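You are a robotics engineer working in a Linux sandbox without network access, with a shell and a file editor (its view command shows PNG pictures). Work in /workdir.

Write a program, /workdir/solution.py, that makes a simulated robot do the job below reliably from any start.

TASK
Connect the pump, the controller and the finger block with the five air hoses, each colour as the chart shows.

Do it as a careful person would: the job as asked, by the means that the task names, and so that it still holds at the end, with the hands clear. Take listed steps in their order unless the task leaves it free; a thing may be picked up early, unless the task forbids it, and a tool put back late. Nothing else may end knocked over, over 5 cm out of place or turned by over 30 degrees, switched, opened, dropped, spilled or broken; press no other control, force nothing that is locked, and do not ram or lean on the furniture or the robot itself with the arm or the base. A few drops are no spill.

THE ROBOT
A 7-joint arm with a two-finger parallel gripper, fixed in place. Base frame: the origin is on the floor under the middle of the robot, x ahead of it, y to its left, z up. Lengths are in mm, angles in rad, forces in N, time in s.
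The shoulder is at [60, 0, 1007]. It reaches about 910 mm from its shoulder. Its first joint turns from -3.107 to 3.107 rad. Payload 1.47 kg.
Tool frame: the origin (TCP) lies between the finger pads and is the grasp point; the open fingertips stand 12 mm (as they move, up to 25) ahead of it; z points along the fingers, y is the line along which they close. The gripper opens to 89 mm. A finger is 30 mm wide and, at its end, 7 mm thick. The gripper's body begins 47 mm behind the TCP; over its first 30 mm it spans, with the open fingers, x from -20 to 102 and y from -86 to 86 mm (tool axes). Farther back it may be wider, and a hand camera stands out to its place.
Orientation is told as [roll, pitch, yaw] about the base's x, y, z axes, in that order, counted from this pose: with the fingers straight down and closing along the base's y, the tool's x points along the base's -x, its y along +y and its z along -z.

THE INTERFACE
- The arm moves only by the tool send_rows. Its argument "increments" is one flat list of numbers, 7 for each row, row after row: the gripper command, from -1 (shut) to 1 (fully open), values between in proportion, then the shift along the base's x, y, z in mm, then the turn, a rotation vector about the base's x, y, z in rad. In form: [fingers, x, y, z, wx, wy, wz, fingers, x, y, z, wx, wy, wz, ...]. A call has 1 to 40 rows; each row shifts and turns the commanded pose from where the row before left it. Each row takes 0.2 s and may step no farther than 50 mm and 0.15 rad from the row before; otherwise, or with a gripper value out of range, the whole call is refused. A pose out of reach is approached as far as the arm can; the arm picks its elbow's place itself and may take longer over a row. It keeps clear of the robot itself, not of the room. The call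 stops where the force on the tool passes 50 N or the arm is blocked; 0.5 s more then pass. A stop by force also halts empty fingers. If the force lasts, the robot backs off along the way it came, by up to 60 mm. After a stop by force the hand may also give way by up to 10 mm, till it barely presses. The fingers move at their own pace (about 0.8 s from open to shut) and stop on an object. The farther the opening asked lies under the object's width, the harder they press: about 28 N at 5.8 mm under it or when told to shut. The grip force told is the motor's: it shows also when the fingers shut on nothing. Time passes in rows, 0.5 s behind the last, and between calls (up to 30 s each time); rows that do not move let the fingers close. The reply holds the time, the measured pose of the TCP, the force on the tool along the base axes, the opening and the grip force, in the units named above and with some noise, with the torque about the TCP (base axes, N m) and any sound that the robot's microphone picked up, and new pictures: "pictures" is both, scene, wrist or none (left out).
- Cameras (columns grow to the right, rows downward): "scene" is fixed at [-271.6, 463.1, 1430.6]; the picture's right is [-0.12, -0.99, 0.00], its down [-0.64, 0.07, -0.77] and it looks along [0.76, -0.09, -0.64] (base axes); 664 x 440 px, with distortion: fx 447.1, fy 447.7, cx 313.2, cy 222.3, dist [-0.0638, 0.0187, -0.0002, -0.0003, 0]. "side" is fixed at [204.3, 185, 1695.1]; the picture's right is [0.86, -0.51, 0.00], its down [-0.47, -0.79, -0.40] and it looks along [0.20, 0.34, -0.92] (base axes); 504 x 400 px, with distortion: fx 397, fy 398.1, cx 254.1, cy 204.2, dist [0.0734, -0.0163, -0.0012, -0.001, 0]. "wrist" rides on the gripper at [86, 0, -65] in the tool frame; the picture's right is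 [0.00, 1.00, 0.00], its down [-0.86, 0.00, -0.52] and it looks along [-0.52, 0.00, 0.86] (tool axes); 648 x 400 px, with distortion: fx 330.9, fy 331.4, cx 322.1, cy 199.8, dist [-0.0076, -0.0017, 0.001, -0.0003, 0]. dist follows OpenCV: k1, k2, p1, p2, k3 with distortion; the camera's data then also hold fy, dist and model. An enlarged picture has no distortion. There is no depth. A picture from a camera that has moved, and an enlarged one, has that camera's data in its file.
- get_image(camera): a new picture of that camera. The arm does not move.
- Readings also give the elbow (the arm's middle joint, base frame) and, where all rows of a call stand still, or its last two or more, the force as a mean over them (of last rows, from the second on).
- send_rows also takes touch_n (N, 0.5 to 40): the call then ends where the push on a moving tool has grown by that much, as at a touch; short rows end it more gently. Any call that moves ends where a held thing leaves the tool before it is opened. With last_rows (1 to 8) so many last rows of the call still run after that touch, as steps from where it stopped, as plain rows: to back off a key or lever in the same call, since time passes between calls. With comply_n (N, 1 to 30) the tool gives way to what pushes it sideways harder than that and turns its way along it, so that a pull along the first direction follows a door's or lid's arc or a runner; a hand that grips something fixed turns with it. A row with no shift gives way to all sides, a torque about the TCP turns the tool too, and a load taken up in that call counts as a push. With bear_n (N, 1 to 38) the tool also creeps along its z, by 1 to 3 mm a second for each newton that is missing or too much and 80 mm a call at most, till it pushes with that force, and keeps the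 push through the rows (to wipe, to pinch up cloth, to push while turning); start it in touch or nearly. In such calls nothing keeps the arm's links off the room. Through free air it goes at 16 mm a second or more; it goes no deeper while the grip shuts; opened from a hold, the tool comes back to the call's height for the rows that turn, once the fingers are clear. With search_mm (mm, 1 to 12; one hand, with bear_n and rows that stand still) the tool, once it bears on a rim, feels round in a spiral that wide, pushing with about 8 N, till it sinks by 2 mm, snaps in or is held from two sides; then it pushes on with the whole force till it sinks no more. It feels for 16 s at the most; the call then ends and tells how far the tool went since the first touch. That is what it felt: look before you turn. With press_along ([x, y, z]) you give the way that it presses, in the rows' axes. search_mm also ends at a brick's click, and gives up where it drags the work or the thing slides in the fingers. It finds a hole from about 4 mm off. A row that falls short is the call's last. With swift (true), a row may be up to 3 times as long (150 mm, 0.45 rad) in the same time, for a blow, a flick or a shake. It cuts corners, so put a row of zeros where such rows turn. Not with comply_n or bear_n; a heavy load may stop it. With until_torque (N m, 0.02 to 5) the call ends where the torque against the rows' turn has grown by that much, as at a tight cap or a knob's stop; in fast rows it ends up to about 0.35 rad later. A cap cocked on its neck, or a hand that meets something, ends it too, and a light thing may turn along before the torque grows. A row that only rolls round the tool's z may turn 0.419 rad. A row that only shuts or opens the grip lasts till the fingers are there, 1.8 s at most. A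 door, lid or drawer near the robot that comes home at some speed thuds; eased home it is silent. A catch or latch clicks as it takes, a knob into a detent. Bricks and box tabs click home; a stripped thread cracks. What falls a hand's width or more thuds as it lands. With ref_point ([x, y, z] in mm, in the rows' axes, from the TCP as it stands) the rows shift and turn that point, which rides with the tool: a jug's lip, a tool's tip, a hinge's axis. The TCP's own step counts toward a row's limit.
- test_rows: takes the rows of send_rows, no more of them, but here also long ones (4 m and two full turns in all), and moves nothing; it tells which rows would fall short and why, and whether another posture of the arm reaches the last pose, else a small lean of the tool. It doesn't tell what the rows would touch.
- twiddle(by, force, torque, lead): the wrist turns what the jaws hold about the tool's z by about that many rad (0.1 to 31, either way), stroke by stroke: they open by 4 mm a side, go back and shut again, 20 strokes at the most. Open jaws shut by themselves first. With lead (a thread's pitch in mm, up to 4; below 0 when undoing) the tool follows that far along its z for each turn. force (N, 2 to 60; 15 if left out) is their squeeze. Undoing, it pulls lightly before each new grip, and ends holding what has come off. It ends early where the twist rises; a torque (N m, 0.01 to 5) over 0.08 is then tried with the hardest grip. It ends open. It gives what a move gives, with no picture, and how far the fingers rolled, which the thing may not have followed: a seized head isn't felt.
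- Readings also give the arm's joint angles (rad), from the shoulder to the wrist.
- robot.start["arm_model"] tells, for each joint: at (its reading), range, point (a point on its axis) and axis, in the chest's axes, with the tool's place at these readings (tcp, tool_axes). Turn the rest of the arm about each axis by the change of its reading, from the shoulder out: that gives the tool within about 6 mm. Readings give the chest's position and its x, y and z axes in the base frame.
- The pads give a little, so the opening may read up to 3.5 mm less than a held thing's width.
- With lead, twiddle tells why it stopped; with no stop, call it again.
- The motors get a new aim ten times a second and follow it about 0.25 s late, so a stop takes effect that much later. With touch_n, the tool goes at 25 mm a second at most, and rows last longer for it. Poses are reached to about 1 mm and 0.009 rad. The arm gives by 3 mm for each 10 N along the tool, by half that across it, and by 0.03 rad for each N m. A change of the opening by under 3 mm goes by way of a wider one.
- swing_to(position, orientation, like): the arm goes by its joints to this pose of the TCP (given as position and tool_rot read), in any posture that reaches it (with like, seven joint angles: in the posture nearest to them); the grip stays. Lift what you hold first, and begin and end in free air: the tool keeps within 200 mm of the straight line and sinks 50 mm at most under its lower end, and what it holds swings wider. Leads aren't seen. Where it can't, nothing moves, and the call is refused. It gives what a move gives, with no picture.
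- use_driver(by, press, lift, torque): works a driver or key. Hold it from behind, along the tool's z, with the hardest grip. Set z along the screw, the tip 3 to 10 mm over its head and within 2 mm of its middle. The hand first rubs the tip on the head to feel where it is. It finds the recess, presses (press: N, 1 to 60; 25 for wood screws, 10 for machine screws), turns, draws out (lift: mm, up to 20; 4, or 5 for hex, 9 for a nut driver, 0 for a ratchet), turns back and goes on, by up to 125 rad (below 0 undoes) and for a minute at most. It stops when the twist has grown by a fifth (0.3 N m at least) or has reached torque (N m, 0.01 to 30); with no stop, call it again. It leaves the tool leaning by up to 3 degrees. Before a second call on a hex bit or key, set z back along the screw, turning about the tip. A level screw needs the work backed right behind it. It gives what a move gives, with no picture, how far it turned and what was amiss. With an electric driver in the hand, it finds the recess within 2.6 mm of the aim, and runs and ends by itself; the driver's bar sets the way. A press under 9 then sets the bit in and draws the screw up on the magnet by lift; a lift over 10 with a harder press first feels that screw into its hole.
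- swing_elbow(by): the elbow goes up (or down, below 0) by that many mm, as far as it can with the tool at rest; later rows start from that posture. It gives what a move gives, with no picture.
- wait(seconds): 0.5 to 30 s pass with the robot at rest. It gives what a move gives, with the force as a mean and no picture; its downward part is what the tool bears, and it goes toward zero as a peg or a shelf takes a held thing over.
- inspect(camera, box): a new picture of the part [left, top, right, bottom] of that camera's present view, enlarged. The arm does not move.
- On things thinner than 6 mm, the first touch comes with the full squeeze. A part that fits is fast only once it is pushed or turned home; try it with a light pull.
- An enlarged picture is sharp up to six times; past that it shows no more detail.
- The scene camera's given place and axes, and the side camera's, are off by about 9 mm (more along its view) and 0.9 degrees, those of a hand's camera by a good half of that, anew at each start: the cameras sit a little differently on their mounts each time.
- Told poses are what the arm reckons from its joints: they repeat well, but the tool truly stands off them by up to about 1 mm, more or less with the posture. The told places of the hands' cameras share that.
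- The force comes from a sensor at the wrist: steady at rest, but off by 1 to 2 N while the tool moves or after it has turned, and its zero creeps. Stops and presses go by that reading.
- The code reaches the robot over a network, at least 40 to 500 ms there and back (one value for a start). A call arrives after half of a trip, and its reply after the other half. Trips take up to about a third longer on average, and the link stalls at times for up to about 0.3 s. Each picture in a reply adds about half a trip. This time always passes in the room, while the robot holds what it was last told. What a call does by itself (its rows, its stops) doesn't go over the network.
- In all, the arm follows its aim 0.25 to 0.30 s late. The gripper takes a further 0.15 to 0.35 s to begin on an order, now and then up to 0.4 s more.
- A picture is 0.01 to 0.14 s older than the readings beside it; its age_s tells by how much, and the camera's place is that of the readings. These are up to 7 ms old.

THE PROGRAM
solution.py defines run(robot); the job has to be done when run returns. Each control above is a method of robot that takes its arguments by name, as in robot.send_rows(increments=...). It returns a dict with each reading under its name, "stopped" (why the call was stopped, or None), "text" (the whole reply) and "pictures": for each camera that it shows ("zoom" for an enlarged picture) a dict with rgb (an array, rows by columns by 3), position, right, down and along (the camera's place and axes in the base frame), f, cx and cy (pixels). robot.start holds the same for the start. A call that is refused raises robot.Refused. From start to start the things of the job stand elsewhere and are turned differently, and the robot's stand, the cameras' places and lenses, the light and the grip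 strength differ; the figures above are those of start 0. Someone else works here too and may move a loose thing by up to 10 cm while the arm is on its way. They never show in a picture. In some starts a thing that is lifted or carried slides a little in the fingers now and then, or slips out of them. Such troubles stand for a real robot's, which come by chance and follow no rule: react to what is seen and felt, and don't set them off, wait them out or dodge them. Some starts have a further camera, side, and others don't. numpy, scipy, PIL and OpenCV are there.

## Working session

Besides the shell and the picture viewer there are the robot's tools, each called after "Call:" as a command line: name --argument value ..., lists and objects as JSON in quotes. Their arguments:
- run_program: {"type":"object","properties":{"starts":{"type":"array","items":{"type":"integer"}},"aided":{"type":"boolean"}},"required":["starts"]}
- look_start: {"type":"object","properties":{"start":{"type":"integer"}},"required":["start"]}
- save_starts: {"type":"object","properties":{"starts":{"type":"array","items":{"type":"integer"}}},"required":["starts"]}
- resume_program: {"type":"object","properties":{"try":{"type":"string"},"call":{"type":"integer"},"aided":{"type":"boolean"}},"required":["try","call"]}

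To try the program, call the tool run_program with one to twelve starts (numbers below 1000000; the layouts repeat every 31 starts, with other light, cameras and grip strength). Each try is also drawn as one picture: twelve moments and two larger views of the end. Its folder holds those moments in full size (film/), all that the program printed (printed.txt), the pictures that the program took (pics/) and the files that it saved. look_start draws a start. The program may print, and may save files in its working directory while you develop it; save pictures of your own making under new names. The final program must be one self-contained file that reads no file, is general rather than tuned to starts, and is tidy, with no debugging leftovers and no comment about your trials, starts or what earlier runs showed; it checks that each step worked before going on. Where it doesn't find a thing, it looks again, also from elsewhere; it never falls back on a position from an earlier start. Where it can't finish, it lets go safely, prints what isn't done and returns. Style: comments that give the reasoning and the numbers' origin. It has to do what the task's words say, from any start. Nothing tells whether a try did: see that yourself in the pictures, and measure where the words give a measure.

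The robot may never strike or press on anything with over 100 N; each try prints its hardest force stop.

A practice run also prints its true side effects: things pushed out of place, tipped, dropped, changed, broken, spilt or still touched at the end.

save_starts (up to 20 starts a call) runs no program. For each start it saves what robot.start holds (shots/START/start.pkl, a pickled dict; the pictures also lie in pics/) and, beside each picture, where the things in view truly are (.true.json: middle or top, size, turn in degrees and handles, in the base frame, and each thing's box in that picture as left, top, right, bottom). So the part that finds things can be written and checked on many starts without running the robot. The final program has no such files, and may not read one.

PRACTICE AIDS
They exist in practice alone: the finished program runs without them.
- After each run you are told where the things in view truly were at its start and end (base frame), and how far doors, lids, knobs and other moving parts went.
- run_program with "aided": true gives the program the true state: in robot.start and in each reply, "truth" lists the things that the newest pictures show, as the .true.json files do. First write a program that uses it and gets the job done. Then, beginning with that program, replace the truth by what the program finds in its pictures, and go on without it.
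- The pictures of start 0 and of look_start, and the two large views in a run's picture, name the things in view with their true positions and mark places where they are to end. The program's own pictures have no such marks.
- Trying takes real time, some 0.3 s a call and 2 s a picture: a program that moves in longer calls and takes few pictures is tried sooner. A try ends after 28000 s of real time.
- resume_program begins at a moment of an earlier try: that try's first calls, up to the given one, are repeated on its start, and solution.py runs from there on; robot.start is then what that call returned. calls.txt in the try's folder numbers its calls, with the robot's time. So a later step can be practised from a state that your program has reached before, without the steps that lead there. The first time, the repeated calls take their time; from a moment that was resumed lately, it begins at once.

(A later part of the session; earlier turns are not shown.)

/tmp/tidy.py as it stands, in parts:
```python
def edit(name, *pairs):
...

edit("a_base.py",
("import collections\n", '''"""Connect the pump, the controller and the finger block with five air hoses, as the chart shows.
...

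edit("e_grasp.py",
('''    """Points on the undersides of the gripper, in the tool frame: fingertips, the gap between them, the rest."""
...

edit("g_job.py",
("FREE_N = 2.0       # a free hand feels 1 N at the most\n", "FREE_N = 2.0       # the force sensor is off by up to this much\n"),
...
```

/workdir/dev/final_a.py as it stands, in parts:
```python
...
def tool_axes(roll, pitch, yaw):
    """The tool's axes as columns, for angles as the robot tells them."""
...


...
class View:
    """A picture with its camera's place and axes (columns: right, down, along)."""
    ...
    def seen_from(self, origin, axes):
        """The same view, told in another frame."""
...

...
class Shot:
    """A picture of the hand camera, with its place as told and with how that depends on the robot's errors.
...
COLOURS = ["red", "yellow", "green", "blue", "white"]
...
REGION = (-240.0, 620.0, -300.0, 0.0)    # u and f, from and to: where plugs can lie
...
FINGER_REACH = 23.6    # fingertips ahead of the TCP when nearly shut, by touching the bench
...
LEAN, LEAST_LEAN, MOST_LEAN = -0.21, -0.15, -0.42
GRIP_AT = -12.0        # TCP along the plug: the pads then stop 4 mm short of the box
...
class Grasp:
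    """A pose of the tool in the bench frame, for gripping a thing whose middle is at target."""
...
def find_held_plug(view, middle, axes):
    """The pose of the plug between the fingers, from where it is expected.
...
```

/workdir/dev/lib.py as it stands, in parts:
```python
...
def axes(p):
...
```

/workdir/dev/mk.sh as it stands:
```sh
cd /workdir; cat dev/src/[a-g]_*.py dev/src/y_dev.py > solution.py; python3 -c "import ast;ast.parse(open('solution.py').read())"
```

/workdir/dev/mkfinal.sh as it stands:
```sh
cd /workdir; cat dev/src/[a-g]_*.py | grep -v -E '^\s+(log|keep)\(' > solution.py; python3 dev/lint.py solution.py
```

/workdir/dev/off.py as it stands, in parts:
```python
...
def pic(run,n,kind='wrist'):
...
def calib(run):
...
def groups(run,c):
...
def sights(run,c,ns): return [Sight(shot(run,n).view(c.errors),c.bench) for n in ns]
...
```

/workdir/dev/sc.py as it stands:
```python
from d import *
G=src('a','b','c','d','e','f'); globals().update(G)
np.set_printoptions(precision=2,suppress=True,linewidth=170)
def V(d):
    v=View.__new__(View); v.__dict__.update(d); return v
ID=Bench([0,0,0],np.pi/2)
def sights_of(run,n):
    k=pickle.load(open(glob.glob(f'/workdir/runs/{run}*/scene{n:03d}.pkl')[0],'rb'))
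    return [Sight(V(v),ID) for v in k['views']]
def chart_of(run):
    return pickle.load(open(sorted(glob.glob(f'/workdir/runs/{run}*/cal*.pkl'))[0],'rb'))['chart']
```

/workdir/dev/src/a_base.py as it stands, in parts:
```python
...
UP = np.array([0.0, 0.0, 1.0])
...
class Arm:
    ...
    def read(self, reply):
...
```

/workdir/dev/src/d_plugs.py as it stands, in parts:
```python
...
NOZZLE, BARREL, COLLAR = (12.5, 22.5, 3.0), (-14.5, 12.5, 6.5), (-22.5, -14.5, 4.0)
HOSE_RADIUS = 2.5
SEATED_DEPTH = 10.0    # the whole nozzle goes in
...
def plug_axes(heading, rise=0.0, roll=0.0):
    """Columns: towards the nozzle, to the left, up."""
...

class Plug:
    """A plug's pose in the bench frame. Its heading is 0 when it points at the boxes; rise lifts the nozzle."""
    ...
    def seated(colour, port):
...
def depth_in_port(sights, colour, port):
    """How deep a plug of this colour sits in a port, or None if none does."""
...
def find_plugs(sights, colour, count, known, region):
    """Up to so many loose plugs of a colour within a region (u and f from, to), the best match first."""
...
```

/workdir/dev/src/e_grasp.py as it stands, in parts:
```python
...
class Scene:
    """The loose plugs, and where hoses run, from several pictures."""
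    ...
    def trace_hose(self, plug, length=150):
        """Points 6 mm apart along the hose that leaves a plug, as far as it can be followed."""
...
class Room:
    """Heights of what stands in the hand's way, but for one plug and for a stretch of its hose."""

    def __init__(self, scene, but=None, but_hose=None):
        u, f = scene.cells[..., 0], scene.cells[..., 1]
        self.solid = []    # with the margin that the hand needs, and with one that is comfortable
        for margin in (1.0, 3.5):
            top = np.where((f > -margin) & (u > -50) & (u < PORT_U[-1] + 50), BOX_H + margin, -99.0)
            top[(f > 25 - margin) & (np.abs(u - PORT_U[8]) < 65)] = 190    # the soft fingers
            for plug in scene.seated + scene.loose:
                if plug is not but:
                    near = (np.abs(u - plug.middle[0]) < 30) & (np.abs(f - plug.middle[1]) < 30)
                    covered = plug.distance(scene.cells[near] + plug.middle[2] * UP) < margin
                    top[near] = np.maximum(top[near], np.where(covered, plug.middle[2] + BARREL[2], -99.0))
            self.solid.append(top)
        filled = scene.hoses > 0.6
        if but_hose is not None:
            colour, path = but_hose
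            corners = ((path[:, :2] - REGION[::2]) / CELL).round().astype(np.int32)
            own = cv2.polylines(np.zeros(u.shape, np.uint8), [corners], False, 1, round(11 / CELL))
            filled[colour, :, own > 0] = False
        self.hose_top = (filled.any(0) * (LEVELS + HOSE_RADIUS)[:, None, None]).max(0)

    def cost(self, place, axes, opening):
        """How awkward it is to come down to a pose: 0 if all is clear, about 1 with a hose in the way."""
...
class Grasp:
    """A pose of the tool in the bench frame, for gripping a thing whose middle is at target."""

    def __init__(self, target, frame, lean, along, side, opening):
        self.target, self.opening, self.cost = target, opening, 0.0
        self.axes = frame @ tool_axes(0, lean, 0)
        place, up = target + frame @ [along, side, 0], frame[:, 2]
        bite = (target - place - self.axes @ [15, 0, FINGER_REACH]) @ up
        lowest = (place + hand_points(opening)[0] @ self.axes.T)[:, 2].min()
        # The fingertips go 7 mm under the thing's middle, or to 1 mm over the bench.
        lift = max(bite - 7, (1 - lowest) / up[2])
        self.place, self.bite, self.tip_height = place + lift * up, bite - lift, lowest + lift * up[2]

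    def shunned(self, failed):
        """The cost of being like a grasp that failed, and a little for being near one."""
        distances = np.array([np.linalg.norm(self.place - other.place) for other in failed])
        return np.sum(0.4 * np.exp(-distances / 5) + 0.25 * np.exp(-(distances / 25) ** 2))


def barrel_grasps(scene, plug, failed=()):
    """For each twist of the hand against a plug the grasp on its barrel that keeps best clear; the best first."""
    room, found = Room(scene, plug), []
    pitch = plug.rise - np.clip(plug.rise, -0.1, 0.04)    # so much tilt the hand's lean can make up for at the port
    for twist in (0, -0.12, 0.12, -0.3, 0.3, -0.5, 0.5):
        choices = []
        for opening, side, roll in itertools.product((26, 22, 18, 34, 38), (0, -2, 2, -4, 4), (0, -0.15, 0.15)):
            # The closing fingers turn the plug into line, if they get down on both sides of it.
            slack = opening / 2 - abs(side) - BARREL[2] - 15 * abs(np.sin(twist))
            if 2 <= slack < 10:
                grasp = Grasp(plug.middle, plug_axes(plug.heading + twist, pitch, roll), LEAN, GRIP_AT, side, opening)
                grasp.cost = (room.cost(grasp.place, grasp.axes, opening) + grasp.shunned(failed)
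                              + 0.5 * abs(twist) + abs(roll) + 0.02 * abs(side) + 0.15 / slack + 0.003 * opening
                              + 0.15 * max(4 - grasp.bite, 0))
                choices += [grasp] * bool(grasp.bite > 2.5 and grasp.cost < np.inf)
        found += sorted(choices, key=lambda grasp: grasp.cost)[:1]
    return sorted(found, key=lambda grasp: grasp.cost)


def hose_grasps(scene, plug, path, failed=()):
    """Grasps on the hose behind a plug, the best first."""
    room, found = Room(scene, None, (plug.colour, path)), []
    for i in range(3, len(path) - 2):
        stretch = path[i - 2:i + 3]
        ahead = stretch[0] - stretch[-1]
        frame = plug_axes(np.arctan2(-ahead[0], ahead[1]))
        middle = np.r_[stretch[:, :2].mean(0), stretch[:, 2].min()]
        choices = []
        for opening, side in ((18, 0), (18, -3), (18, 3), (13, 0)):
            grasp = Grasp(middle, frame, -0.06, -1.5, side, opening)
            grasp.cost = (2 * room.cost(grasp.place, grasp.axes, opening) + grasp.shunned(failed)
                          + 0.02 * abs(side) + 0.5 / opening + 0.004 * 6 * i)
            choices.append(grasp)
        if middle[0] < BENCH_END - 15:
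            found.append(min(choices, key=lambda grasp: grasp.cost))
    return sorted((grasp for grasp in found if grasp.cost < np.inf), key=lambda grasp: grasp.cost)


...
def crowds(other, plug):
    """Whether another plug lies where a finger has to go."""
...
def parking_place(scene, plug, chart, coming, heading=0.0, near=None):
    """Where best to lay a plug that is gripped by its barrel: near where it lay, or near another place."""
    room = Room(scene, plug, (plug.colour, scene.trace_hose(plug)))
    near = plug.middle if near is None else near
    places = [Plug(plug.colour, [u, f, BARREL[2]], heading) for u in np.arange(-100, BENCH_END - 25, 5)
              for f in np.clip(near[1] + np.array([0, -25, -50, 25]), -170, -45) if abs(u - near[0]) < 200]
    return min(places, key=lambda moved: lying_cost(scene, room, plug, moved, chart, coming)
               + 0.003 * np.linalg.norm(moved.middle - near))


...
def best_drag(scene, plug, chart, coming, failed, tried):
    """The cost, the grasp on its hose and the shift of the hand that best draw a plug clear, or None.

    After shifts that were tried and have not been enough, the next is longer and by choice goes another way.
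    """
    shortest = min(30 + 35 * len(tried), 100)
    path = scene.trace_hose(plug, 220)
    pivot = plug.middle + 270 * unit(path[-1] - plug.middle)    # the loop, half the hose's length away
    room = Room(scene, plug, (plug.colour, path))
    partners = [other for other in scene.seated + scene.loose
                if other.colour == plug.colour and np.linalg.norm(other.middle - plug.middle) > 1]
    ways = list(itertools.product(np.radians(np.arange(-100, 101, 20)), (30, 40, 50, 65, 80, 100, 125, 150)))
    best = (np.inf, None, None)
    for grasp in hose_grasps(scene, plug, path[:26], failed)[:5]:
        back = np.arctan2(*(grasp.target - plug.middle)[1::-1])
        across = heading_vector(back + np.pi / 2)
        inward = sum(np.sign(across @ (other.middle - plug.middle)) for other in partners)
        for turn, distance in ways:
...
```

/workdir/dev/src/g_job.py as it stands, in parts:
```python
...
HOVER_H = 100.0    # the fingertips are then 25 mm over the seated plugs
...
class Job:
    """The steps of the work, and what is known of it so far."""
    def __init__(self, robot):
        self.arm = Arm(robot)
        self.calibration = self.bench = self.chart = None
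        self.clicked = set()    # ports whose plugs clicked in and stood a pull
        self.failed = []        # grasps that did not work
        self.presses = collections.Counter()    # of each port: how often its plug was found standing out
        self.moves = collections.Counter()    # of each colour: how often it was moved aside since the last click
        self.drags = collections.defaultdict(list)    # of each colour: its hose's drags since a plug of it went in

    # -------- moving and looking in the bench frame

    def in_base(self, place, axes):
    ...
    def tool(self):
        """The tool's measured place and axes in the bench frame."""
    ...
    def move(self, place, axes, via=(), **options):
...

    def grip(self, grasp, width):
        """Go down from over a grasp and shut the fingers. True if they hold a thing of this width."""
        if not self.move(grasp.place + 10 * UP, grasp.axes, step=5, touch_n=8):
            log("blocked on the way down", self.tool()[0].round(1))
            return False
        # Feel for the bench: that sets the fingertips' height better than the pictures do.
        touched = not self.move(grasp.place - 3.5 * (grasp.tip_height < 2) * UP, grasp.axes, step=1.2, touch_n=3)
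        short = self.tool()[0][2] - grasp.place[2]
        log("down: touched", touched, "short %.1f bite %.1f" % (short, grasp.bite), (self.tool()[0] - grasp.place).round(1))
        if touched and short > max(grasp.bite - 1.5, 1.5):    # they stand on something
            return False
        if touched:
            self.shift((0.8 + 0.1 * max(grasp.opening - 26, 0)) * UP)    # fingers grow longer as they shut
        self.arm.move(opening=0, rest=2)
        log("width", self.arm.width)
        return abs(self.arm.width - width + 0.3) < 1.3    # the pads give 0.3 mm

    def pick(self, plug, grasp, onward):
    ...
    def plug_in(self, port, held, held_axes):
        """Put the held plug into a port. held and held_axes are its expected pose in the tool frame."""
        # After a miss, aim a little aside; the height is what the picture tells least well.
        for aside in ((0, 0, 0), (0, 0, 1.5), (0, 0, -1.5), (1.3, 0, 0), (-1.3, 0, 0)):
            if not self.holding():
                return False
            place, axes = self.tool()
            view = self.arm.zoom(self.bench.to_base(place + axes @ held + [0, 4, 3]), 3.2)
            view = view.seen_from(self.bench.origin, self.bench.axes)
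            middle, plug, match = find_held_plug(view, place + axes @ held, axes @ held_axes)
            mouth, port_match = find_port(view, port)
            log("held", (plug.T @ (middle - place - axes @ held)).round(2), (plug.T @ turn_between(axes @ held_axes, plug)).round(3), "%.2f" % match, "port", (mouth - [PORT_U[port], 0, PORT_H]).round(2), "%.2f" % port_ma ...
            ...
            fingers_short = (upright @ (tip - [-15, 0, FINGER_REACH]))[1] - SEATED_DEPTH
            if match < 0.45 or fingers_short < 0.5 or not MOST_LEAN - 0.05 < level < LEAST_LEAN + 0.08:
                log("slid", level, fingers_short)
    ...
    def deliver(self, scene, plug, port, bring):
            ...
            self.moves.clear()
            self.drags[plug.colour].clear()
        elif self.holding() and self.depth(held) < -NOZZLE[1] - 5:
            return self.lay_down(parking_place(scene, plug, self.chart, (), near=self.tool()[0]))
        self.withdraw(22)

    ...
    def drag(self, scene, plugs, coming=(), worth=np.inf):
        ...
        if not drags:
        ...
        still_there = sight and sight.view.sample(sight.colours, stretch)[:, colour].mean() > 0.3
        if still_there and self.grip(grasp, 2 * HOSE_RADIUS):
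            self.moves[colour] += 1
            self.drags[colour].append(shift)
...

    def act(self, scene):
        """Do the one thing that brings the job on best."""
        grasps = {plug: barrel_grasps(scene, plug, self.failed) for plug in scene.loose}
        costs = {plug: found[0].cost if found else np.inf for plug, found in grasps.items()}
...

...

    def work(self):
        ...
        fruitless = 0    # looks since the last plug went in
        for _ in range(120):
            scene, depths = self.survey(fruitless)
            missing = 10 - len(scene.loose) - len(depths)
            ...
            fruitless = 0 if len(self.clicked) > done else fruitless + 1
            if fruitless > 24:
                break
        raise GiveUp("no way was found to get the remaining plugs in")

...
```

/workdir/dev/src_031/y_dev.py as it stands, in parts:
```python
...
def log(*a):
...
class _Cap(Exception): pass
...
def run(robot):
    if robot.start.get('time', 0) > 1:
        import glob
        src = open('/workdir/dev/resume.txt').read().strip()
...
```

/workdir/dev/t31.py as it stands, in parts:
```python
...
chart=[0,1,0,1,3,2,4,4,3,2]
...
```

View /workdir/dev/v/a.png

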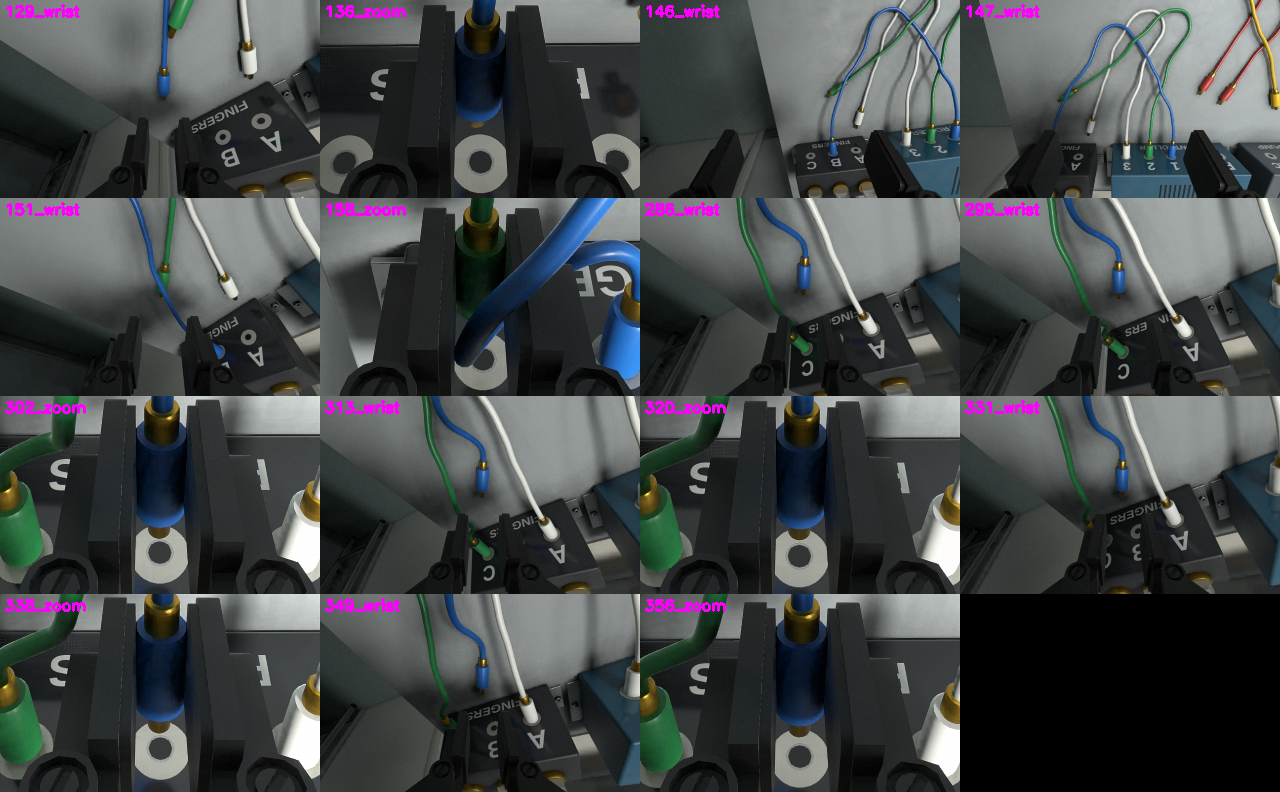

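```bash
cd /workdir/dev; cat > t61.py <<'EOF'
from off import *
MOUNT=np.array([86.,0,-65]); 
def tool_of(run):
    d=pic(run,0); v=View(d); return v
run=sys.argv[1]; c=calib(run)
M=np.array([[0,1,0],[-0.857,0,-0.515],[-0.515,0,0.857]]).T; M=Rotation.from_matrix(M).as_matrix()
for n in map(int,sys.argv[2:]):
    d=pic(run,n,'zoom'); s=Shot(d,np.array(d['position']),np.zeros((6,7)))
    told=s.told.seen_from(c.bench.origin,c.bench.axes); axes=told.axes@M.T; place=told.place-axes@MOUNT
    view=s.view(c.errors).seen_from(c.bench.origin,c.bench.axes)
    g=Grasp(np.array([0,0,6.5]),plug_axes(0.0),LEAN,GRIP_AT,0,22); held=g.axes.T@(g.target-g.place); ha=tool_axes(0,LEAN,0).T
    middle,plug,match=find_held_plug(view,place+axes@held,axes@ha)
    h2,a2=axes.T@(middle-place),axes.T@plug; tip=h2+NOZZLE[1]*a2[:,0]; level=np.arcsin(-a2[2,0])
    up=plug_axes(0.0)@tool_axes(0,np.clip(level,MOST_LEAN,LEAST_LEAN),0)
    print(n,'off',plug.T@(middle-place-axes@held),'match %.2f level %.2f short %.1f'%(match,level,(up@(tip-[-15,0,FINGER_REACH]))[1]-SEATED_DEPTH))
EOF
python3 t61.py 034_start178 136 302 320 338 356 $(ls ../runs/034_start178/pics | grep zoom.png | cut -c1-3 | awk '$1>356 && $1<400' | sed 's/^0*//'); python3 - <<'EOF'
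from off import *
run='034_start178'; c=calib(run); chart=[0,1,0,1,3,2,4,4,3,2]
for g in groups(run,c):
    if 280<=g[0]<=365:
        S=sights(run,c,g); ports={p:x for p in range(10) if (x:=depth_in_port(S,chart[p],p)) is not None}
        for p in find_plugs(S,3,1,[Plug.seated(chart[p],p) for p in ports],REGION): print(g[0],p.middle,'%.2f rise %.2f score %.2f'%(p.heading,p.rise,p.score))
EOF
```

```text
136 off [ 0.42  0.13 -1.64] match 0.79 level -0.21 short 5.3
302 off [0.03 0.37 0.53] match 0.84 level -0.06 short 4.8
320 off [-0.31  0.38  0.74] match 0.81 level -0.06 short 4.4
338 off [-0.98  0.35  0.14] match 0.81 level -0.05 short 3.8
356 off [-1.24  0.36  0.3 ] match 0.80 level -0.07 short 3.5
374 off [ 0.1   0.29 -0.57] match 0.80 level -0.10 short 5.0
280 [442.85 -77.07   7.28] -0.58 rise 0.06 score 0.49
289 [442.65 -77.31   7.28] -0.60 rise 0.06 score 0.60
307 [443.83 -82.16   6.89] -0.57 rise 0.03 score 0.45
325 [440.87 -47.54   8.5 ] -0.51 rise 0.06 score 0.47
343 [441.28 -43.04   6.5 ] -0.43 rise 0.00 score 0.59
361 [442.16 -46.53   8.31] -0.43 rise 0.04 score 0.35
```

```bash
cd /workdir; cp -r dev/src dev/src_034; cd dev/src; cat > /tmp/t3.py <<'EOF'
exec(open('/tmp/tidy.py').read().split('edit("a_base.py"')[0])
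edit("e_grasp.py",
('''but for one plug and for a stretch of its hose."""

    def __init__(self, scene, but=None, but_hose=None):
''', '''but for some plugs and for a stretch of hose."""

    def __init__(self, scene, but=(), but_hose=None):
'''),
("                if plug is not but:\n", "                if plug not in but:\n"),
('''    """A pose of the tool in the bench frame, for gripping a thing whose middle is at target."""

    def __init__(self, target, frame, lean, along, side, opening):
        self.target, self.opening, self.cost = target, opening, 0.0
''', '''    """A pose of the tool in the bench frame, for gripping a thing whose middle is at target.

    With a run-up the fingers come down that far ahead of the pose, at entry, and slide back to it.
    """

    def __init__(self, target, frame, lean, along, side, opening, run_up=0):
        self.target, self.opening, self.run_up, self.cost = target, opening, run_up, 0.0
'''),
('''lowest + lift * up[2]
''', '''lowest + lift * up[2]
        self.entry = self.place + run_up * frame[:, 0]
'''),
('''def barrel_grasps(scene, plug, failed=()):
    """For each twist of the hand against a plug the grasp on its barrel that keeps best clear; the best first."""
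    room, found = Room(scene, plug), []
''', '''def combing_grasp(scene, room, plug, lean, failed):
    """A grasp on a plug that has another close alongside, or None.

    No finger fits between the two from above. But one that slides in from ahead pushes the other plug back.
    """
    beside = [other for other in scene.loose if crowds(other, plug) and other.axis @ plug.axis > 0.8
              and abs((other.middle - plug.middle) @ plug.axes[:, 1]) > 10]
    if not beside or max(each.middle[2] for each in (plug, *beside)) > BARREL[2] + 4:    # all have to lie on the bench
        return None
    # At this opening a finger passes 2.5 mm from the barrel, and meets the nozzle of a plug that touches it.
    choices = [Grasp(plug.middle, plug_axes(plug.heading), lean, GRIP_AT, 0, 18, run_up) for run_up in range(15, 80, 3)]
    there = Room(scene, [plug, *beside]).cost(choices[0].place, choices[0].axes, 18) + choices[0].shunned(failed)
    for grasp in choices:
        grasp.cost = 0.6 + there + room.cost(grasp.entry, grasp.axes, 18) + 0.004 * grasp.run_up
    return min(choices, key=lambda grasp: grasp.cost)


def barrel_grasps(scene, plug, failed=(), lean=LEAN):
    """For each twist of the hand against a plug the grasp on its barrel that keeps best clear; the best first."""
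    room = Room(scene, [plug])
    combing = combing_grasp(scene, room, plug, lean, failed)
    found = [combing] if combing and combing.cost < np.inf else []
'''),
("pitch, roll), LEAN, GRIP_AT, side, opening)", "pitch, roll), lean, GRIP_AT, side, opening)"),
("Room(scene, None, (plug.colour, path)), []", "Room(scene, (), (plug.colour, path)), []"),
("Room(scene, plug, (plug.colour, scene.trace_hose(plug)))", "Room(scene, [plug], (plug.colour, scene.trace_hose(plug)))"),
("    room = Room(scene, plug, (plug.colour, path))\n", "    room = Room(scene, [plug], (plug.colour, path))\n"),
)
edit("g_job.py",
('''since a plug of it went in
''', '''since a plug of it went in
        self.leans = [LEAN] * len(COLOURS)    # of each colour: the hand's lean for the next grasp on its plugs
        self.hose_missed = False    # whether the last grasp on a hose failed
'''),
('''    def grip(self, grasp, width):
        """Go down from over a grasp and shut the fingers. True if they hold a thing of this width."""
        if not self.move(grasp.place + 10 * UP, grasp.axes, step=5, touch_n=8):
            log("blocked on the way down", self.tool()[0].round(1))
            return False
''', '''    def grip(self, grasp, width, spare=0.0):
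        """Go down from over a grasp and shut the fingers. True if they hold a thing of this width, or up to spare more."""
        if grasp.run_up:
            log("comb", grasp.run_up)
            self.move(np.r_[grasp.entry[:2], HOVER_H], grasp.axes)
        if not self.move(grasp.entry + 10 * UP, grasp.axes, step=5, touch_n=8):
            log("blocked on the way down", self.tool()[0].round(1))
            return False
        if grasp.run_up and not (self.move(grasp.entry + UP, grasp.axes, step=2, touch_n=3)
                                 and self.move(grasp.place + UP, grasp.axes, step=3, touch_n=6)):
            log("comb blocked", (self.tool()[0] - grasp.place).round(1), self.arm.force)
            return False
'''),
("        return abs(self.arm.width - width + 0.3) < 1.3    # the pads give 0.3 mm\n",
 "        return -1.6 < self.arm.width - width < 1.0 + spare    # the pads give a little\n"),
('''            if match < 0.45 or fingers_short''', '''            if match >= 0.45:    # should it have to be gripped anew, its hose will tilt it in the same way
                self.leans[self.chart[port]] = np.clip(grip_lean + LEAN - level, MOST_LEAN, LEAST_LEAN)
            if match < 0.45 or fingers_short'''),
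('''        # After a miss, aim a little aside;''', '''        grip_lean = self.leans[self.chart[port]]
        # After a miss, aim a little aside;'''),
('''            self.drags[plug.colour].clear()
''', '''            self.drags[plug.colour].clear()
            self.leans[plug.colour] = LEAN
'''),
('''        if still_there and self.grip(grasp, 2 * HOSE_RADIUS):
''', '''        # If hoses lie so close that one could not be gripped alone, drawing two together at least stirs them.
        self.hose_missed = not (still_there and self.grip(grasp, 2 * HOSE_RADIUS, 2 * HOSE_RADIUS * self.hose_missed))
        if not self.hose_missed:
'''),
("barrel_grasps(scene, plug, self.failed) for", "barrel_grasps(scene, plug, self.failed, self.leans[plug.colour]) for"),
("        for _ in range(120):\n", "        for _ in range(160):\n"),
("            if fruitless > 24:\n", "            if fruitless > 36:\n"),
)
edit("y_dev.py",
("    if robot.start.get('time', 0) > 1:\n", '''    if robot.start.get('time', 0) > 1 and not open('/workdir/dev/resume.txt').read().strip():
        def stop(s, again=0): raise _Cap()
        Job.survey = stop
    elif robot.start.get('time', 0) > 1:
'''))
EOF
python3 /tmp/t3.py; cd /workdir; sh dev/mkfinal.sh; sh dev/mk.sh; : > dev/resume.txt; cd dev; cat > t62.py <<'EOF'
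from off import *
import vis
run=sys.argv[1]; c=calib(run); chart=[0,1,0,1,3,2,4,4,3,2]; ims=[]
for g in groups(run,c):
    if str(g[0]) in sys.argv[2:]:
        S=sights(run,c,g); ports={p:x for p in range(10) if (x:=depth_in_port(S,chart[p],p)) is not None}
        sc=Scene(S,chart,ports); out=[]
        for p in sc.loose:
            gs=barrel_grasps(sc,p); out.append('%s %.0f,%.0f,%.0f %.0f°: %s'%(COLOURS[p.colour],*p.middle,np.degrees(p.heading),'%.2f run %d'%(gs[0].cost,gs[0].run_up) if gs else 'none'))
        print(g[0],' | '.join(out),flush=True)
EOF
python3 t62.py 034_start179 188 200 218 255 274 285 307 322 339 392 519 602; grep -n inspect ../runs/034_start179/calls.txt | tail -2; sed -n 268,325p ../runs/034_start179/calls.txt | sed 's/ s send_rows//' | tr '\n' ';'
```

```text
long/trailing 1378 123
unused top: []
unused attrs: set()
1695 lines
188 red 153,-52,6 -5°: 0.10 run 0 | red 108,-47,6 -4°: 0.66 run 15 | yellow 95,-83,6 -11°: 0.48 run 0
200 red 153,-51,6 -5°: none | red 131,-48,6 -16°: none | yellow 113,-54,7 -26°: none
218 red 148,-100,6 -6°: 0.11 run 0 | red 125,-78,6 -15°: none | yellow 113,-54,6 -27°: 0.83 run 33
255 red 83,-60,7 -43°: 1.63 run 0 | red 35,-27,6 -35°: none | yellow 92,-33,6 -43°: none
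274 red -82,-64,6 -12°: 0.10 run 0 | red 81,-64,6 -25°: 1.23 run 0 | yellow 83,-35,6 -27°: none
285 red -82,-65,6 -12°: 0.10 run 0 | red 82,-64,6 -25°: 1.40 run 0 | yellow 83,-35,6 -27°: none
307 red 90,-54,6 -9°: 1.26 run 0 | yellow 84,-26,6 -14°: none
322 red 151,-29,6 -25°: none | yellow 134,-27,6 -13°: none
339 red 136,-92,7 -40°: 0.80 run 51 | yellow 126,-83,6 -36°: 0.79 run 48
392 red 138,-91,6 -43°: 0.99 run 54 | yellow 128,-80,6 -36°: 0.79 run 48
519 red 143,-92,6 -48°: 1.01 run 51 | yellow 134,-80,6 -43°: 0.79 run 48
602 red 99,-30,7 -18°: none | yellow 84,-27,7 -10°: none
148:148 384.0 s inspect
257:257 664.0 s inspect
268 682.8;269 684.6;270 690.9;271 694.2;272 696.9;273 697.7;274 699.3;275 700.5;276 704.9;277 706.5;278 708.1;279 709.8;280 711.8;281 713.6;282 715.2;283 716.9;284 718.7;285 720.5;286 731.3;287 734.6;288 737.2;289 738.0;290 739.6;291 740.8;292 746.0;293 747.6;294 749.0;295 750.6;296 752.6;297 754.3;298 756.1;299 757.9;300 759.7;301 762.1;302 771.7;303 775.1;304 777.8;305 778.6;306 784.6;307 786.0;308 787.6;309 789.7;310 791.5;311 793.1;312 794.8;313 796.6;314 798.2;315 806.8;316 810.1;317 813.0;318 813.8;319 819.8;320 821.0;321 822.6;322 824.5;323 826.2;324 827.9;325 829.6;
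```

Call:
resume_program --try "034_start179" --call 1

```text
start 179: the program ran to its end; ended at 16 s after 7 calls; force stops 0; side effects: none; picture: runs/035_start179/film.png
truly, at the start (base frame, mm): red air hose middle [273.0, 420.0, 743.0]; red hose plug middle [362.0, 525.0, 746.0], turned -50.0 degrees; red hose plug middle [392.0, 489.0, 746.0], turned -50.0 degrees; yellow air hose middle [149.0, 404.0, 743.0]; yellow hose plug middle [239.0, 508.0, 746.0], turned -50.0 degrees; yellow hose plug middle [268.0, 473.0, 746.0], turned -50.0 degrees; blue air hose middle [496.0, 171.0, 743.0]; blue hose plug middle [594.0, 268.0, 746.0], turned -55.0 degrees; blue hose plug middle [620.0, 231.0, 746.0], turned -55.0 degrees; green air hose middle [376.0, 333.0, 743.0]; green hose plug middle [439.0, 454.0, 746.0], turned -36.0 degrees; green hose plug middle [477.0, 428.0, 746.0], turned -36.0 degrees; white air hose middle [434.0, 288.0, 743.0]; white hose plug middle [508.0, 404.0, 746.0], turned -43.0 degrees; white hose plug middle [541.0, 372.0, 746.0], turned -43.0 degrees; finger core middle [10.0, 653.0, 767.0], turned -45.0 degrees
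truly, at the end (base frame, mm): red air hose middle [273.0, 420.0, 743.0]; red hose plug middle [362.0, 525.0, 746.0], turned -50.0 degrees; red hose plug middle [392.0, 489.0, 746.0], turned -50.0 degrees; yellow air hose middle [149.0, 404.0, 743.0]; yellow hose plug middle [239.0, 508.0, 746.0], turned -50.0 degrees; yellow hose plug middle [268.0, 473.0, 746.0], turned -50.0 degrees; blue air hose middle [496.0, 171.0, 743.0]; blue hose plug middle [594.0, 268.0, 746.0], turned -55.0 degrees; blue hose plug middle [620.0, 231.0, 746.0], turned -55.0 degrees; green air hose middle [376.0, 333.0, 743.0]; green hose plug middle [439.0, 454.0, 746.0], turned -36.0 degrees; green hose plug middle [477.0, 428.0, 746.0], turned -36.0 degrees; white air hose middle [434.0, 288.0, 743.0]; white hose plug middle [508.0, 404.0, 746.0], turned -43.0 degrees; white hose plug middle [541.0, 372.0, 746.0], turned -43.0 degrees; hose chart middle [672.0, 629.0, 956.0], turned -47.0 degrees
dev cap
```

```bash
cd /workdir; sed -i 's/"""Go down from over a grasp and shut the fingers. True if they hold a thing of this width, or up to spare more."""/"""Go down from over a grasp and shut the fingers. True if they hold this width, or up to spare more."""/' dev/src/g_job.py; sh dev/mkfinal.sh; sh dev/mk.sh; echo runs/035_start179 > dev/resume.txt; echo "[0,1,4,5,6,7,8,9]" > dev/clicked.txt; echo 700 > dev/cap.txt; ls runs/035_start179
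```

```text
unused top: []
unused attrs: set()
1695 lines
cal007.pkl
calls.txt
film
film.png
log.txt
pics
printed.txt
replies.txt
solution.py
```

Call:
resume_program --try "034_start179" --call 295

```text
start 179: the program ran to its end; ended at 751 s after 0 calls; force stops 0; side effects: none; picture: runs/036_start179/film.png
truly, at the start (base frame, mm): red air hose middle [273.0, 420.0, 743.0]; red hose plug middle [362.0, 525.0, 746.0], turned -50.0 degrees; red hose plug middle [392.0, 489.0, 746.0], turned -50.0 degrees; yellow air hose middle [149.0, 404.0, 743.0]; yellow hose plug middle [239.0, 508.0, 746.0], turned -50.0 degrees; yellow hose plug middle [268.0, 473.0, 746.0], turned -50.0 degrees; blue air hose middle [496.0, 171.0, 743.0]; blue hose plug middle [594.0, 268.0, 746.0], turned -55.0 degrees; blue hose plug middle [620.0, 231.0, 746.0], turned -55.0 degrees; green air hose middle [376.0, 333.0, 743.0]; green hose plug middle [439.0, 454.0, 746.0], turned -36.0 degrees; green hose plug middle [477.0, 428.0, 746.0], turned -36.0 degrees; white air hose middle [434.0, 288.0, 743.0]; white hose plug middle [508.0, 404.0, 746.0], turned -43.0 degrees; white hose plug middle [541.0, 372.0, 746.0], turned -43.0 degrees; finger core middle [10.0, 653.0, 767.0], turned -45.0 degrees
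truly, at the end (base frame, mm): red air hose middle [211.0, 507.0, 753.0]; red hose plug middle [312.0, 626.0, 785.0], turned -45.0 degrees; red hose plug middle [351.0, 473.0, 746.0], turned -84.0 degrees; yellow air hose middle [221.0, 510.0, 755.0]; yellow hose plug middle [343.0, 595.0, 785.0], turned -46.0 degrees; yellow hose plug middle [351.0, 487.0, 746.0], turned -81.0 degrees; blue air hose middle [473.0, 290.0, 765.0]; blue hose plug middle [475.0, 462.0, 785.0], turned -44.0 degrees; blue hose plug middle [628.0, 310.0, 785.0], turned -45.0 degrees; green air hose middle [486.0, 277.0, 766.0]; green hose plug middle [505.0, 433.0, 785.0], turned -44.0 degrees; green hose plug middle [658.0, 280.0, 784.0], turned -46.0 degrees; white air hose middle [473.0, 278.0, 760.0]; white hose plug middle [535.0, 403.0, 784.0], turned -45.0 degrees; white hose plug middle [598.0, 340.0, 785.0], turned -45.0 degrees; finger core middle [10.0, 653.0, 767.0], turned -45.0 degrees
dev cap
```

```bash
cd /workdir; echo 1800 > dev/cap.txt
```

```text
(no output)
```

Call:
resume_program --try "034_start179" --call 295

```text
start 179: the program ran to its end; ended at 1282 s after 259 calls; force stops 0; side effects: none; picture: runs/037_start179/film.png
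truly, at the start (base frame, mm): red air hose middle [273.0, 420.0, 743.0]; red hose plug middle [362.0, 525.0, 746.0], turned -50.0 degrees; red hose plug middle [392.0, 489.0, 746.0], turned -50.0 degrees; yellow air hose middle [149.0, 404.0, 743.0]; yellow hose plug middle [239.0, 508.0, 746.0], turned -50.0 degrees; yellow hose plug middle [268.0, 473.0, 746.0], turned -50.0 degrees; blue air hose middle [496.0, 171.0, 743.0]; blue hose plug middle [594.0, 268.0, 746.0], turned -55.0 degrees; blue hose plug middle [620.0, 231.0, 746.0], turned -55.0 degrees; green air hose middle [376.0, 333.0, 743.0]; green hose plug middle [439.0, 454.0, 746.0], turned -36.0 degrees; green hose plug middle [477.0, 428.0, 746.0], turned -36.0 degrees; white air hose middle [434.0, 288.0, 743.0]; white hose plug middle [508.0, 404.0, 746.0], turned -43.0 degrees; white hose plug middle [541.0, 372.0, 746.0], turned -43.0 degrees; finger core middle [10.0, 653.0, 767.0], turned -45.0 degrees
truly, at the end (base frame, mm): red air hose middle [279.0, 477.0, 763.0]; red hose plug middle [312.0, 626.0, 785.0], turned -44.0 degrees; red hose plug middle [410.0, 528.0, 785.0], turned -44.0 degrees; yellow air hose middle [288.0, 467.0, 767.0]; yellow hose plug middle [343.0, 595.0, 785.0], turned -45.0 degrees; yellow hose plug middle [440.0, 498.0, 785.0], turned -44.0 degrees; blue air hose middle [474.0, 290.0, 767.0]; blue hose plug middle [476.0, 462.0, 785.0], turned -43.0 degrees; blue hose plug middle [628.0, 310.0, 785.0], turned -45.0 degrees; green air hose middle [487.0, 274.0, 765.0]; green hose plug middle [505.0, 433.0, 785.0], turned -44.0 degrees; green hose plug middle [658.0, 280.0, 784.0], turned -46.0 degrees; white air hose middle [473.0, 277.0, 760.0]; white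 hose plug middle [535.0, 403.0, 784.0], turned -45.0 degrees; white hose plug middle [598.0, 340.0, 785.0], turned -45.0 degrees; vent riser middle [91.0, 727.0, 775.0], turned -45.0 degrees
All ten plugs are in their ports.
```

```bash
cd /workdir; grep -v " gap " runs/037_start179/log.txt | cut -c1-220 | head -60
```

```text
[5 758 15] in ports AIR:13.0 VAC:10.5 1:12.5 2:12.5 3:11.5 A:11.0 B:11.5 C:11.0 
[5 758 15] r136,-92,-40°:0.80 y126,-83,-36°:0.80
[5 758 17] == park yellow 126 -> [ 90. -83.   6.] -0.0
[6 765 22] hover [1.  1.4 0. ] -0.02 score 0.81 0.88
[6 765 22] comb 51
[11 777 34] down: touched True short 1.3 bite 5.5 [-0.3 -0.3  1.3]
[13 779 37] width 12.9
[23 800 71] in ports AIR:12.0 VAC:10.0 1:12.0 2:12.0 3:12.5 A:12.5 B:12.0 C:12.0 
[23 800 71] r147,-109,-48°:0.10 y107,-63,-28°:0.10
[23 800 72] == yellow 107 -> V
[24 809 77] hover [0.5 1.4 0. ] 0.0 score 0.78 0.87
[26 815 81] down: touched True short 0.9 bite 5.5 [-0.   0.8  0.9]
[28 817 84] width 12.9
[30 821 94] held [1.1  0.01 0.05] [ 0.     0.    -0.007] 0.79 port [-0.17  0.    0.12] 0.79
[33 827 105] aligned [] level -0.22 touch [0.1 5.  0. ] [ 1.1 -4.4  0.6]
[34 829 111] push: depth 11.2 [ 0.8 -1.6 -0.5] ['snap'] True
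[35 831 114] pull 3.1 N, back 0.1
[42 842 133] in ports AIR:13.0 VAC:11.0 V:11.0 1:12.5 2:12.5 3:12.0 A:11.5 B:11.0 C:11.0 
[42 842 133] r204,-24,-25°:inf
[42 842 134] == drag red by [-10. -99.   0.] at [186. -60.   2.] cost 3.52
[44 853 145] blocked on the way down [185.3 -61.8  61.3]
[52 869 171] in ports AIR:12.0 VAC:9.5 V:10.5 1:11.5 2:13.0 3:12.0 A:11.5 B:13.0 C:12.0 
[52 869 171] r204,-22,-25°:inf
[52 869 173] == drag red by [-77.  23.   0.] at [175. -80.   2.] cost 3.95
[61 894 204] in ports AIR:12.5 VAC:9.5 V:12.5 1:12.0 2:12.0 3:11.5 A:12.0 B:12.0 C:12.0 
[61 894 204] r204,-23,-26°:inf
[61 894 206] == drag red by [-12. -99.   0.] at [185. -59.   2.] cost 3.80
[63 904 216] blocked on the way down [183.9 -60.   61.8]
[71 920 240] TEXT out of reach, approached as far as the arm can: row 4 (row 4: the arm is stretched; short by 29.0 mm and 0.0 rad)
[71 920 245] in ports AIR:12.0 VAC:12.0 V:9.5 1:11.0 2:12.5 3:11.5 A:11.5 B:11.5 C:12.0 
[71 920 245] r204,-22,-23°:inf
[71 920 247] == drag red by [-45. -23.   0.] at [ 140. -169.    2.] cost 4.30
[74 935 263] down: touched True short 0.9 bite 1.5 [-0.4  0.1  0.9]
[76 938 269] width 4.3
[87 957 308] in ports AIR:12.5 VAC:10.0 V:13.0 1:12.0 2:13.0 3:11.5 A:12.5 B:13.0 C:12.0 
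[87 957 308] r202,-24,-27°:inf
[87 957 309] == drag red by [-63.  50.   0.] at [165. -91.   2.] cost 4.20
[96 983 337] in ports AIR:12.5 VAC:10.0 V:13.0 1:12.0 2:12.5 3:11.5 A:12.0 B:12.0 C:11.5 
[96 983 337] r202,-24,-28°:inf
[96 983 339] == drag red by [-51.  40.   0.] at [163. -97.   2.] cost 4.42
[99 996 358] down: touched True short 0.5 bite 1.5 [-1.9 -1.1  0.5]
[101 999 364] width 4.3
[112 1020 408] in ports AIR:12.0 VAC:12.0 V:13.0 1:13.0 2:13.0 3:12.0 A:12.0 B:13.0 C:11.5 
[112 1020 408] r193,-21,-29°:inf
[112 1020 410] == drag red by [  21. -123.    0.] at [158. -82.   2.] cost 4.13
[115 1033 429] down: touched True short 0.6 bite 1.5 [-2.3 -1.   0.6]
[117 1036 437] width 3.9
[128 1054 470] in ports AIR:12.5 VAC:10.0 V:10.0 1:12.5 2:12.5 3:12.0 A:11.5 B:13.0 C:12.5 
[128 1054 470] r194,-25,-29°:inf
[128 1054 471] == drag red by [ 94. -35.   0.] at [155. -90.   2.] cost 4.20
[131 1067 485] down: touched True short 0.5 bite 1.5 [-3.2 -1.1  0.5]
[133 1069 491] width 3.9
[144 1091 536] in ports AIR:12.5 VAC:9.0 V:10.0 1:11.5 2:12.0 3:11.5 A:11.5 B:11.5 C:12.0 
[144 1091 536] r216,-33,-33°:1.30
[144 1091 538] == drag red by [-25. -97.   0.] at [176. -91.   2.] cost 2.08
[147 1107 553] down: touched True short 5.2 bite 1.5 [-0.5 -0.8  5.2]
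[155 1121 572] in ports AIR:12.5 VAC:11.5 V:9.0 1:12.5 2:12.0 3:11.5 A:11.5 B:12.5 C:11.5 
[155 1121 572] r215,-34,-32°:inf
[155 1121 574] == drag red by [-22. -98.   0.] at [193. -68.   2.] cost 2.23
[158 1134 587] down: touched True short 0.4 bite 1.5 [ 0.5 -1.7  0.4]
```

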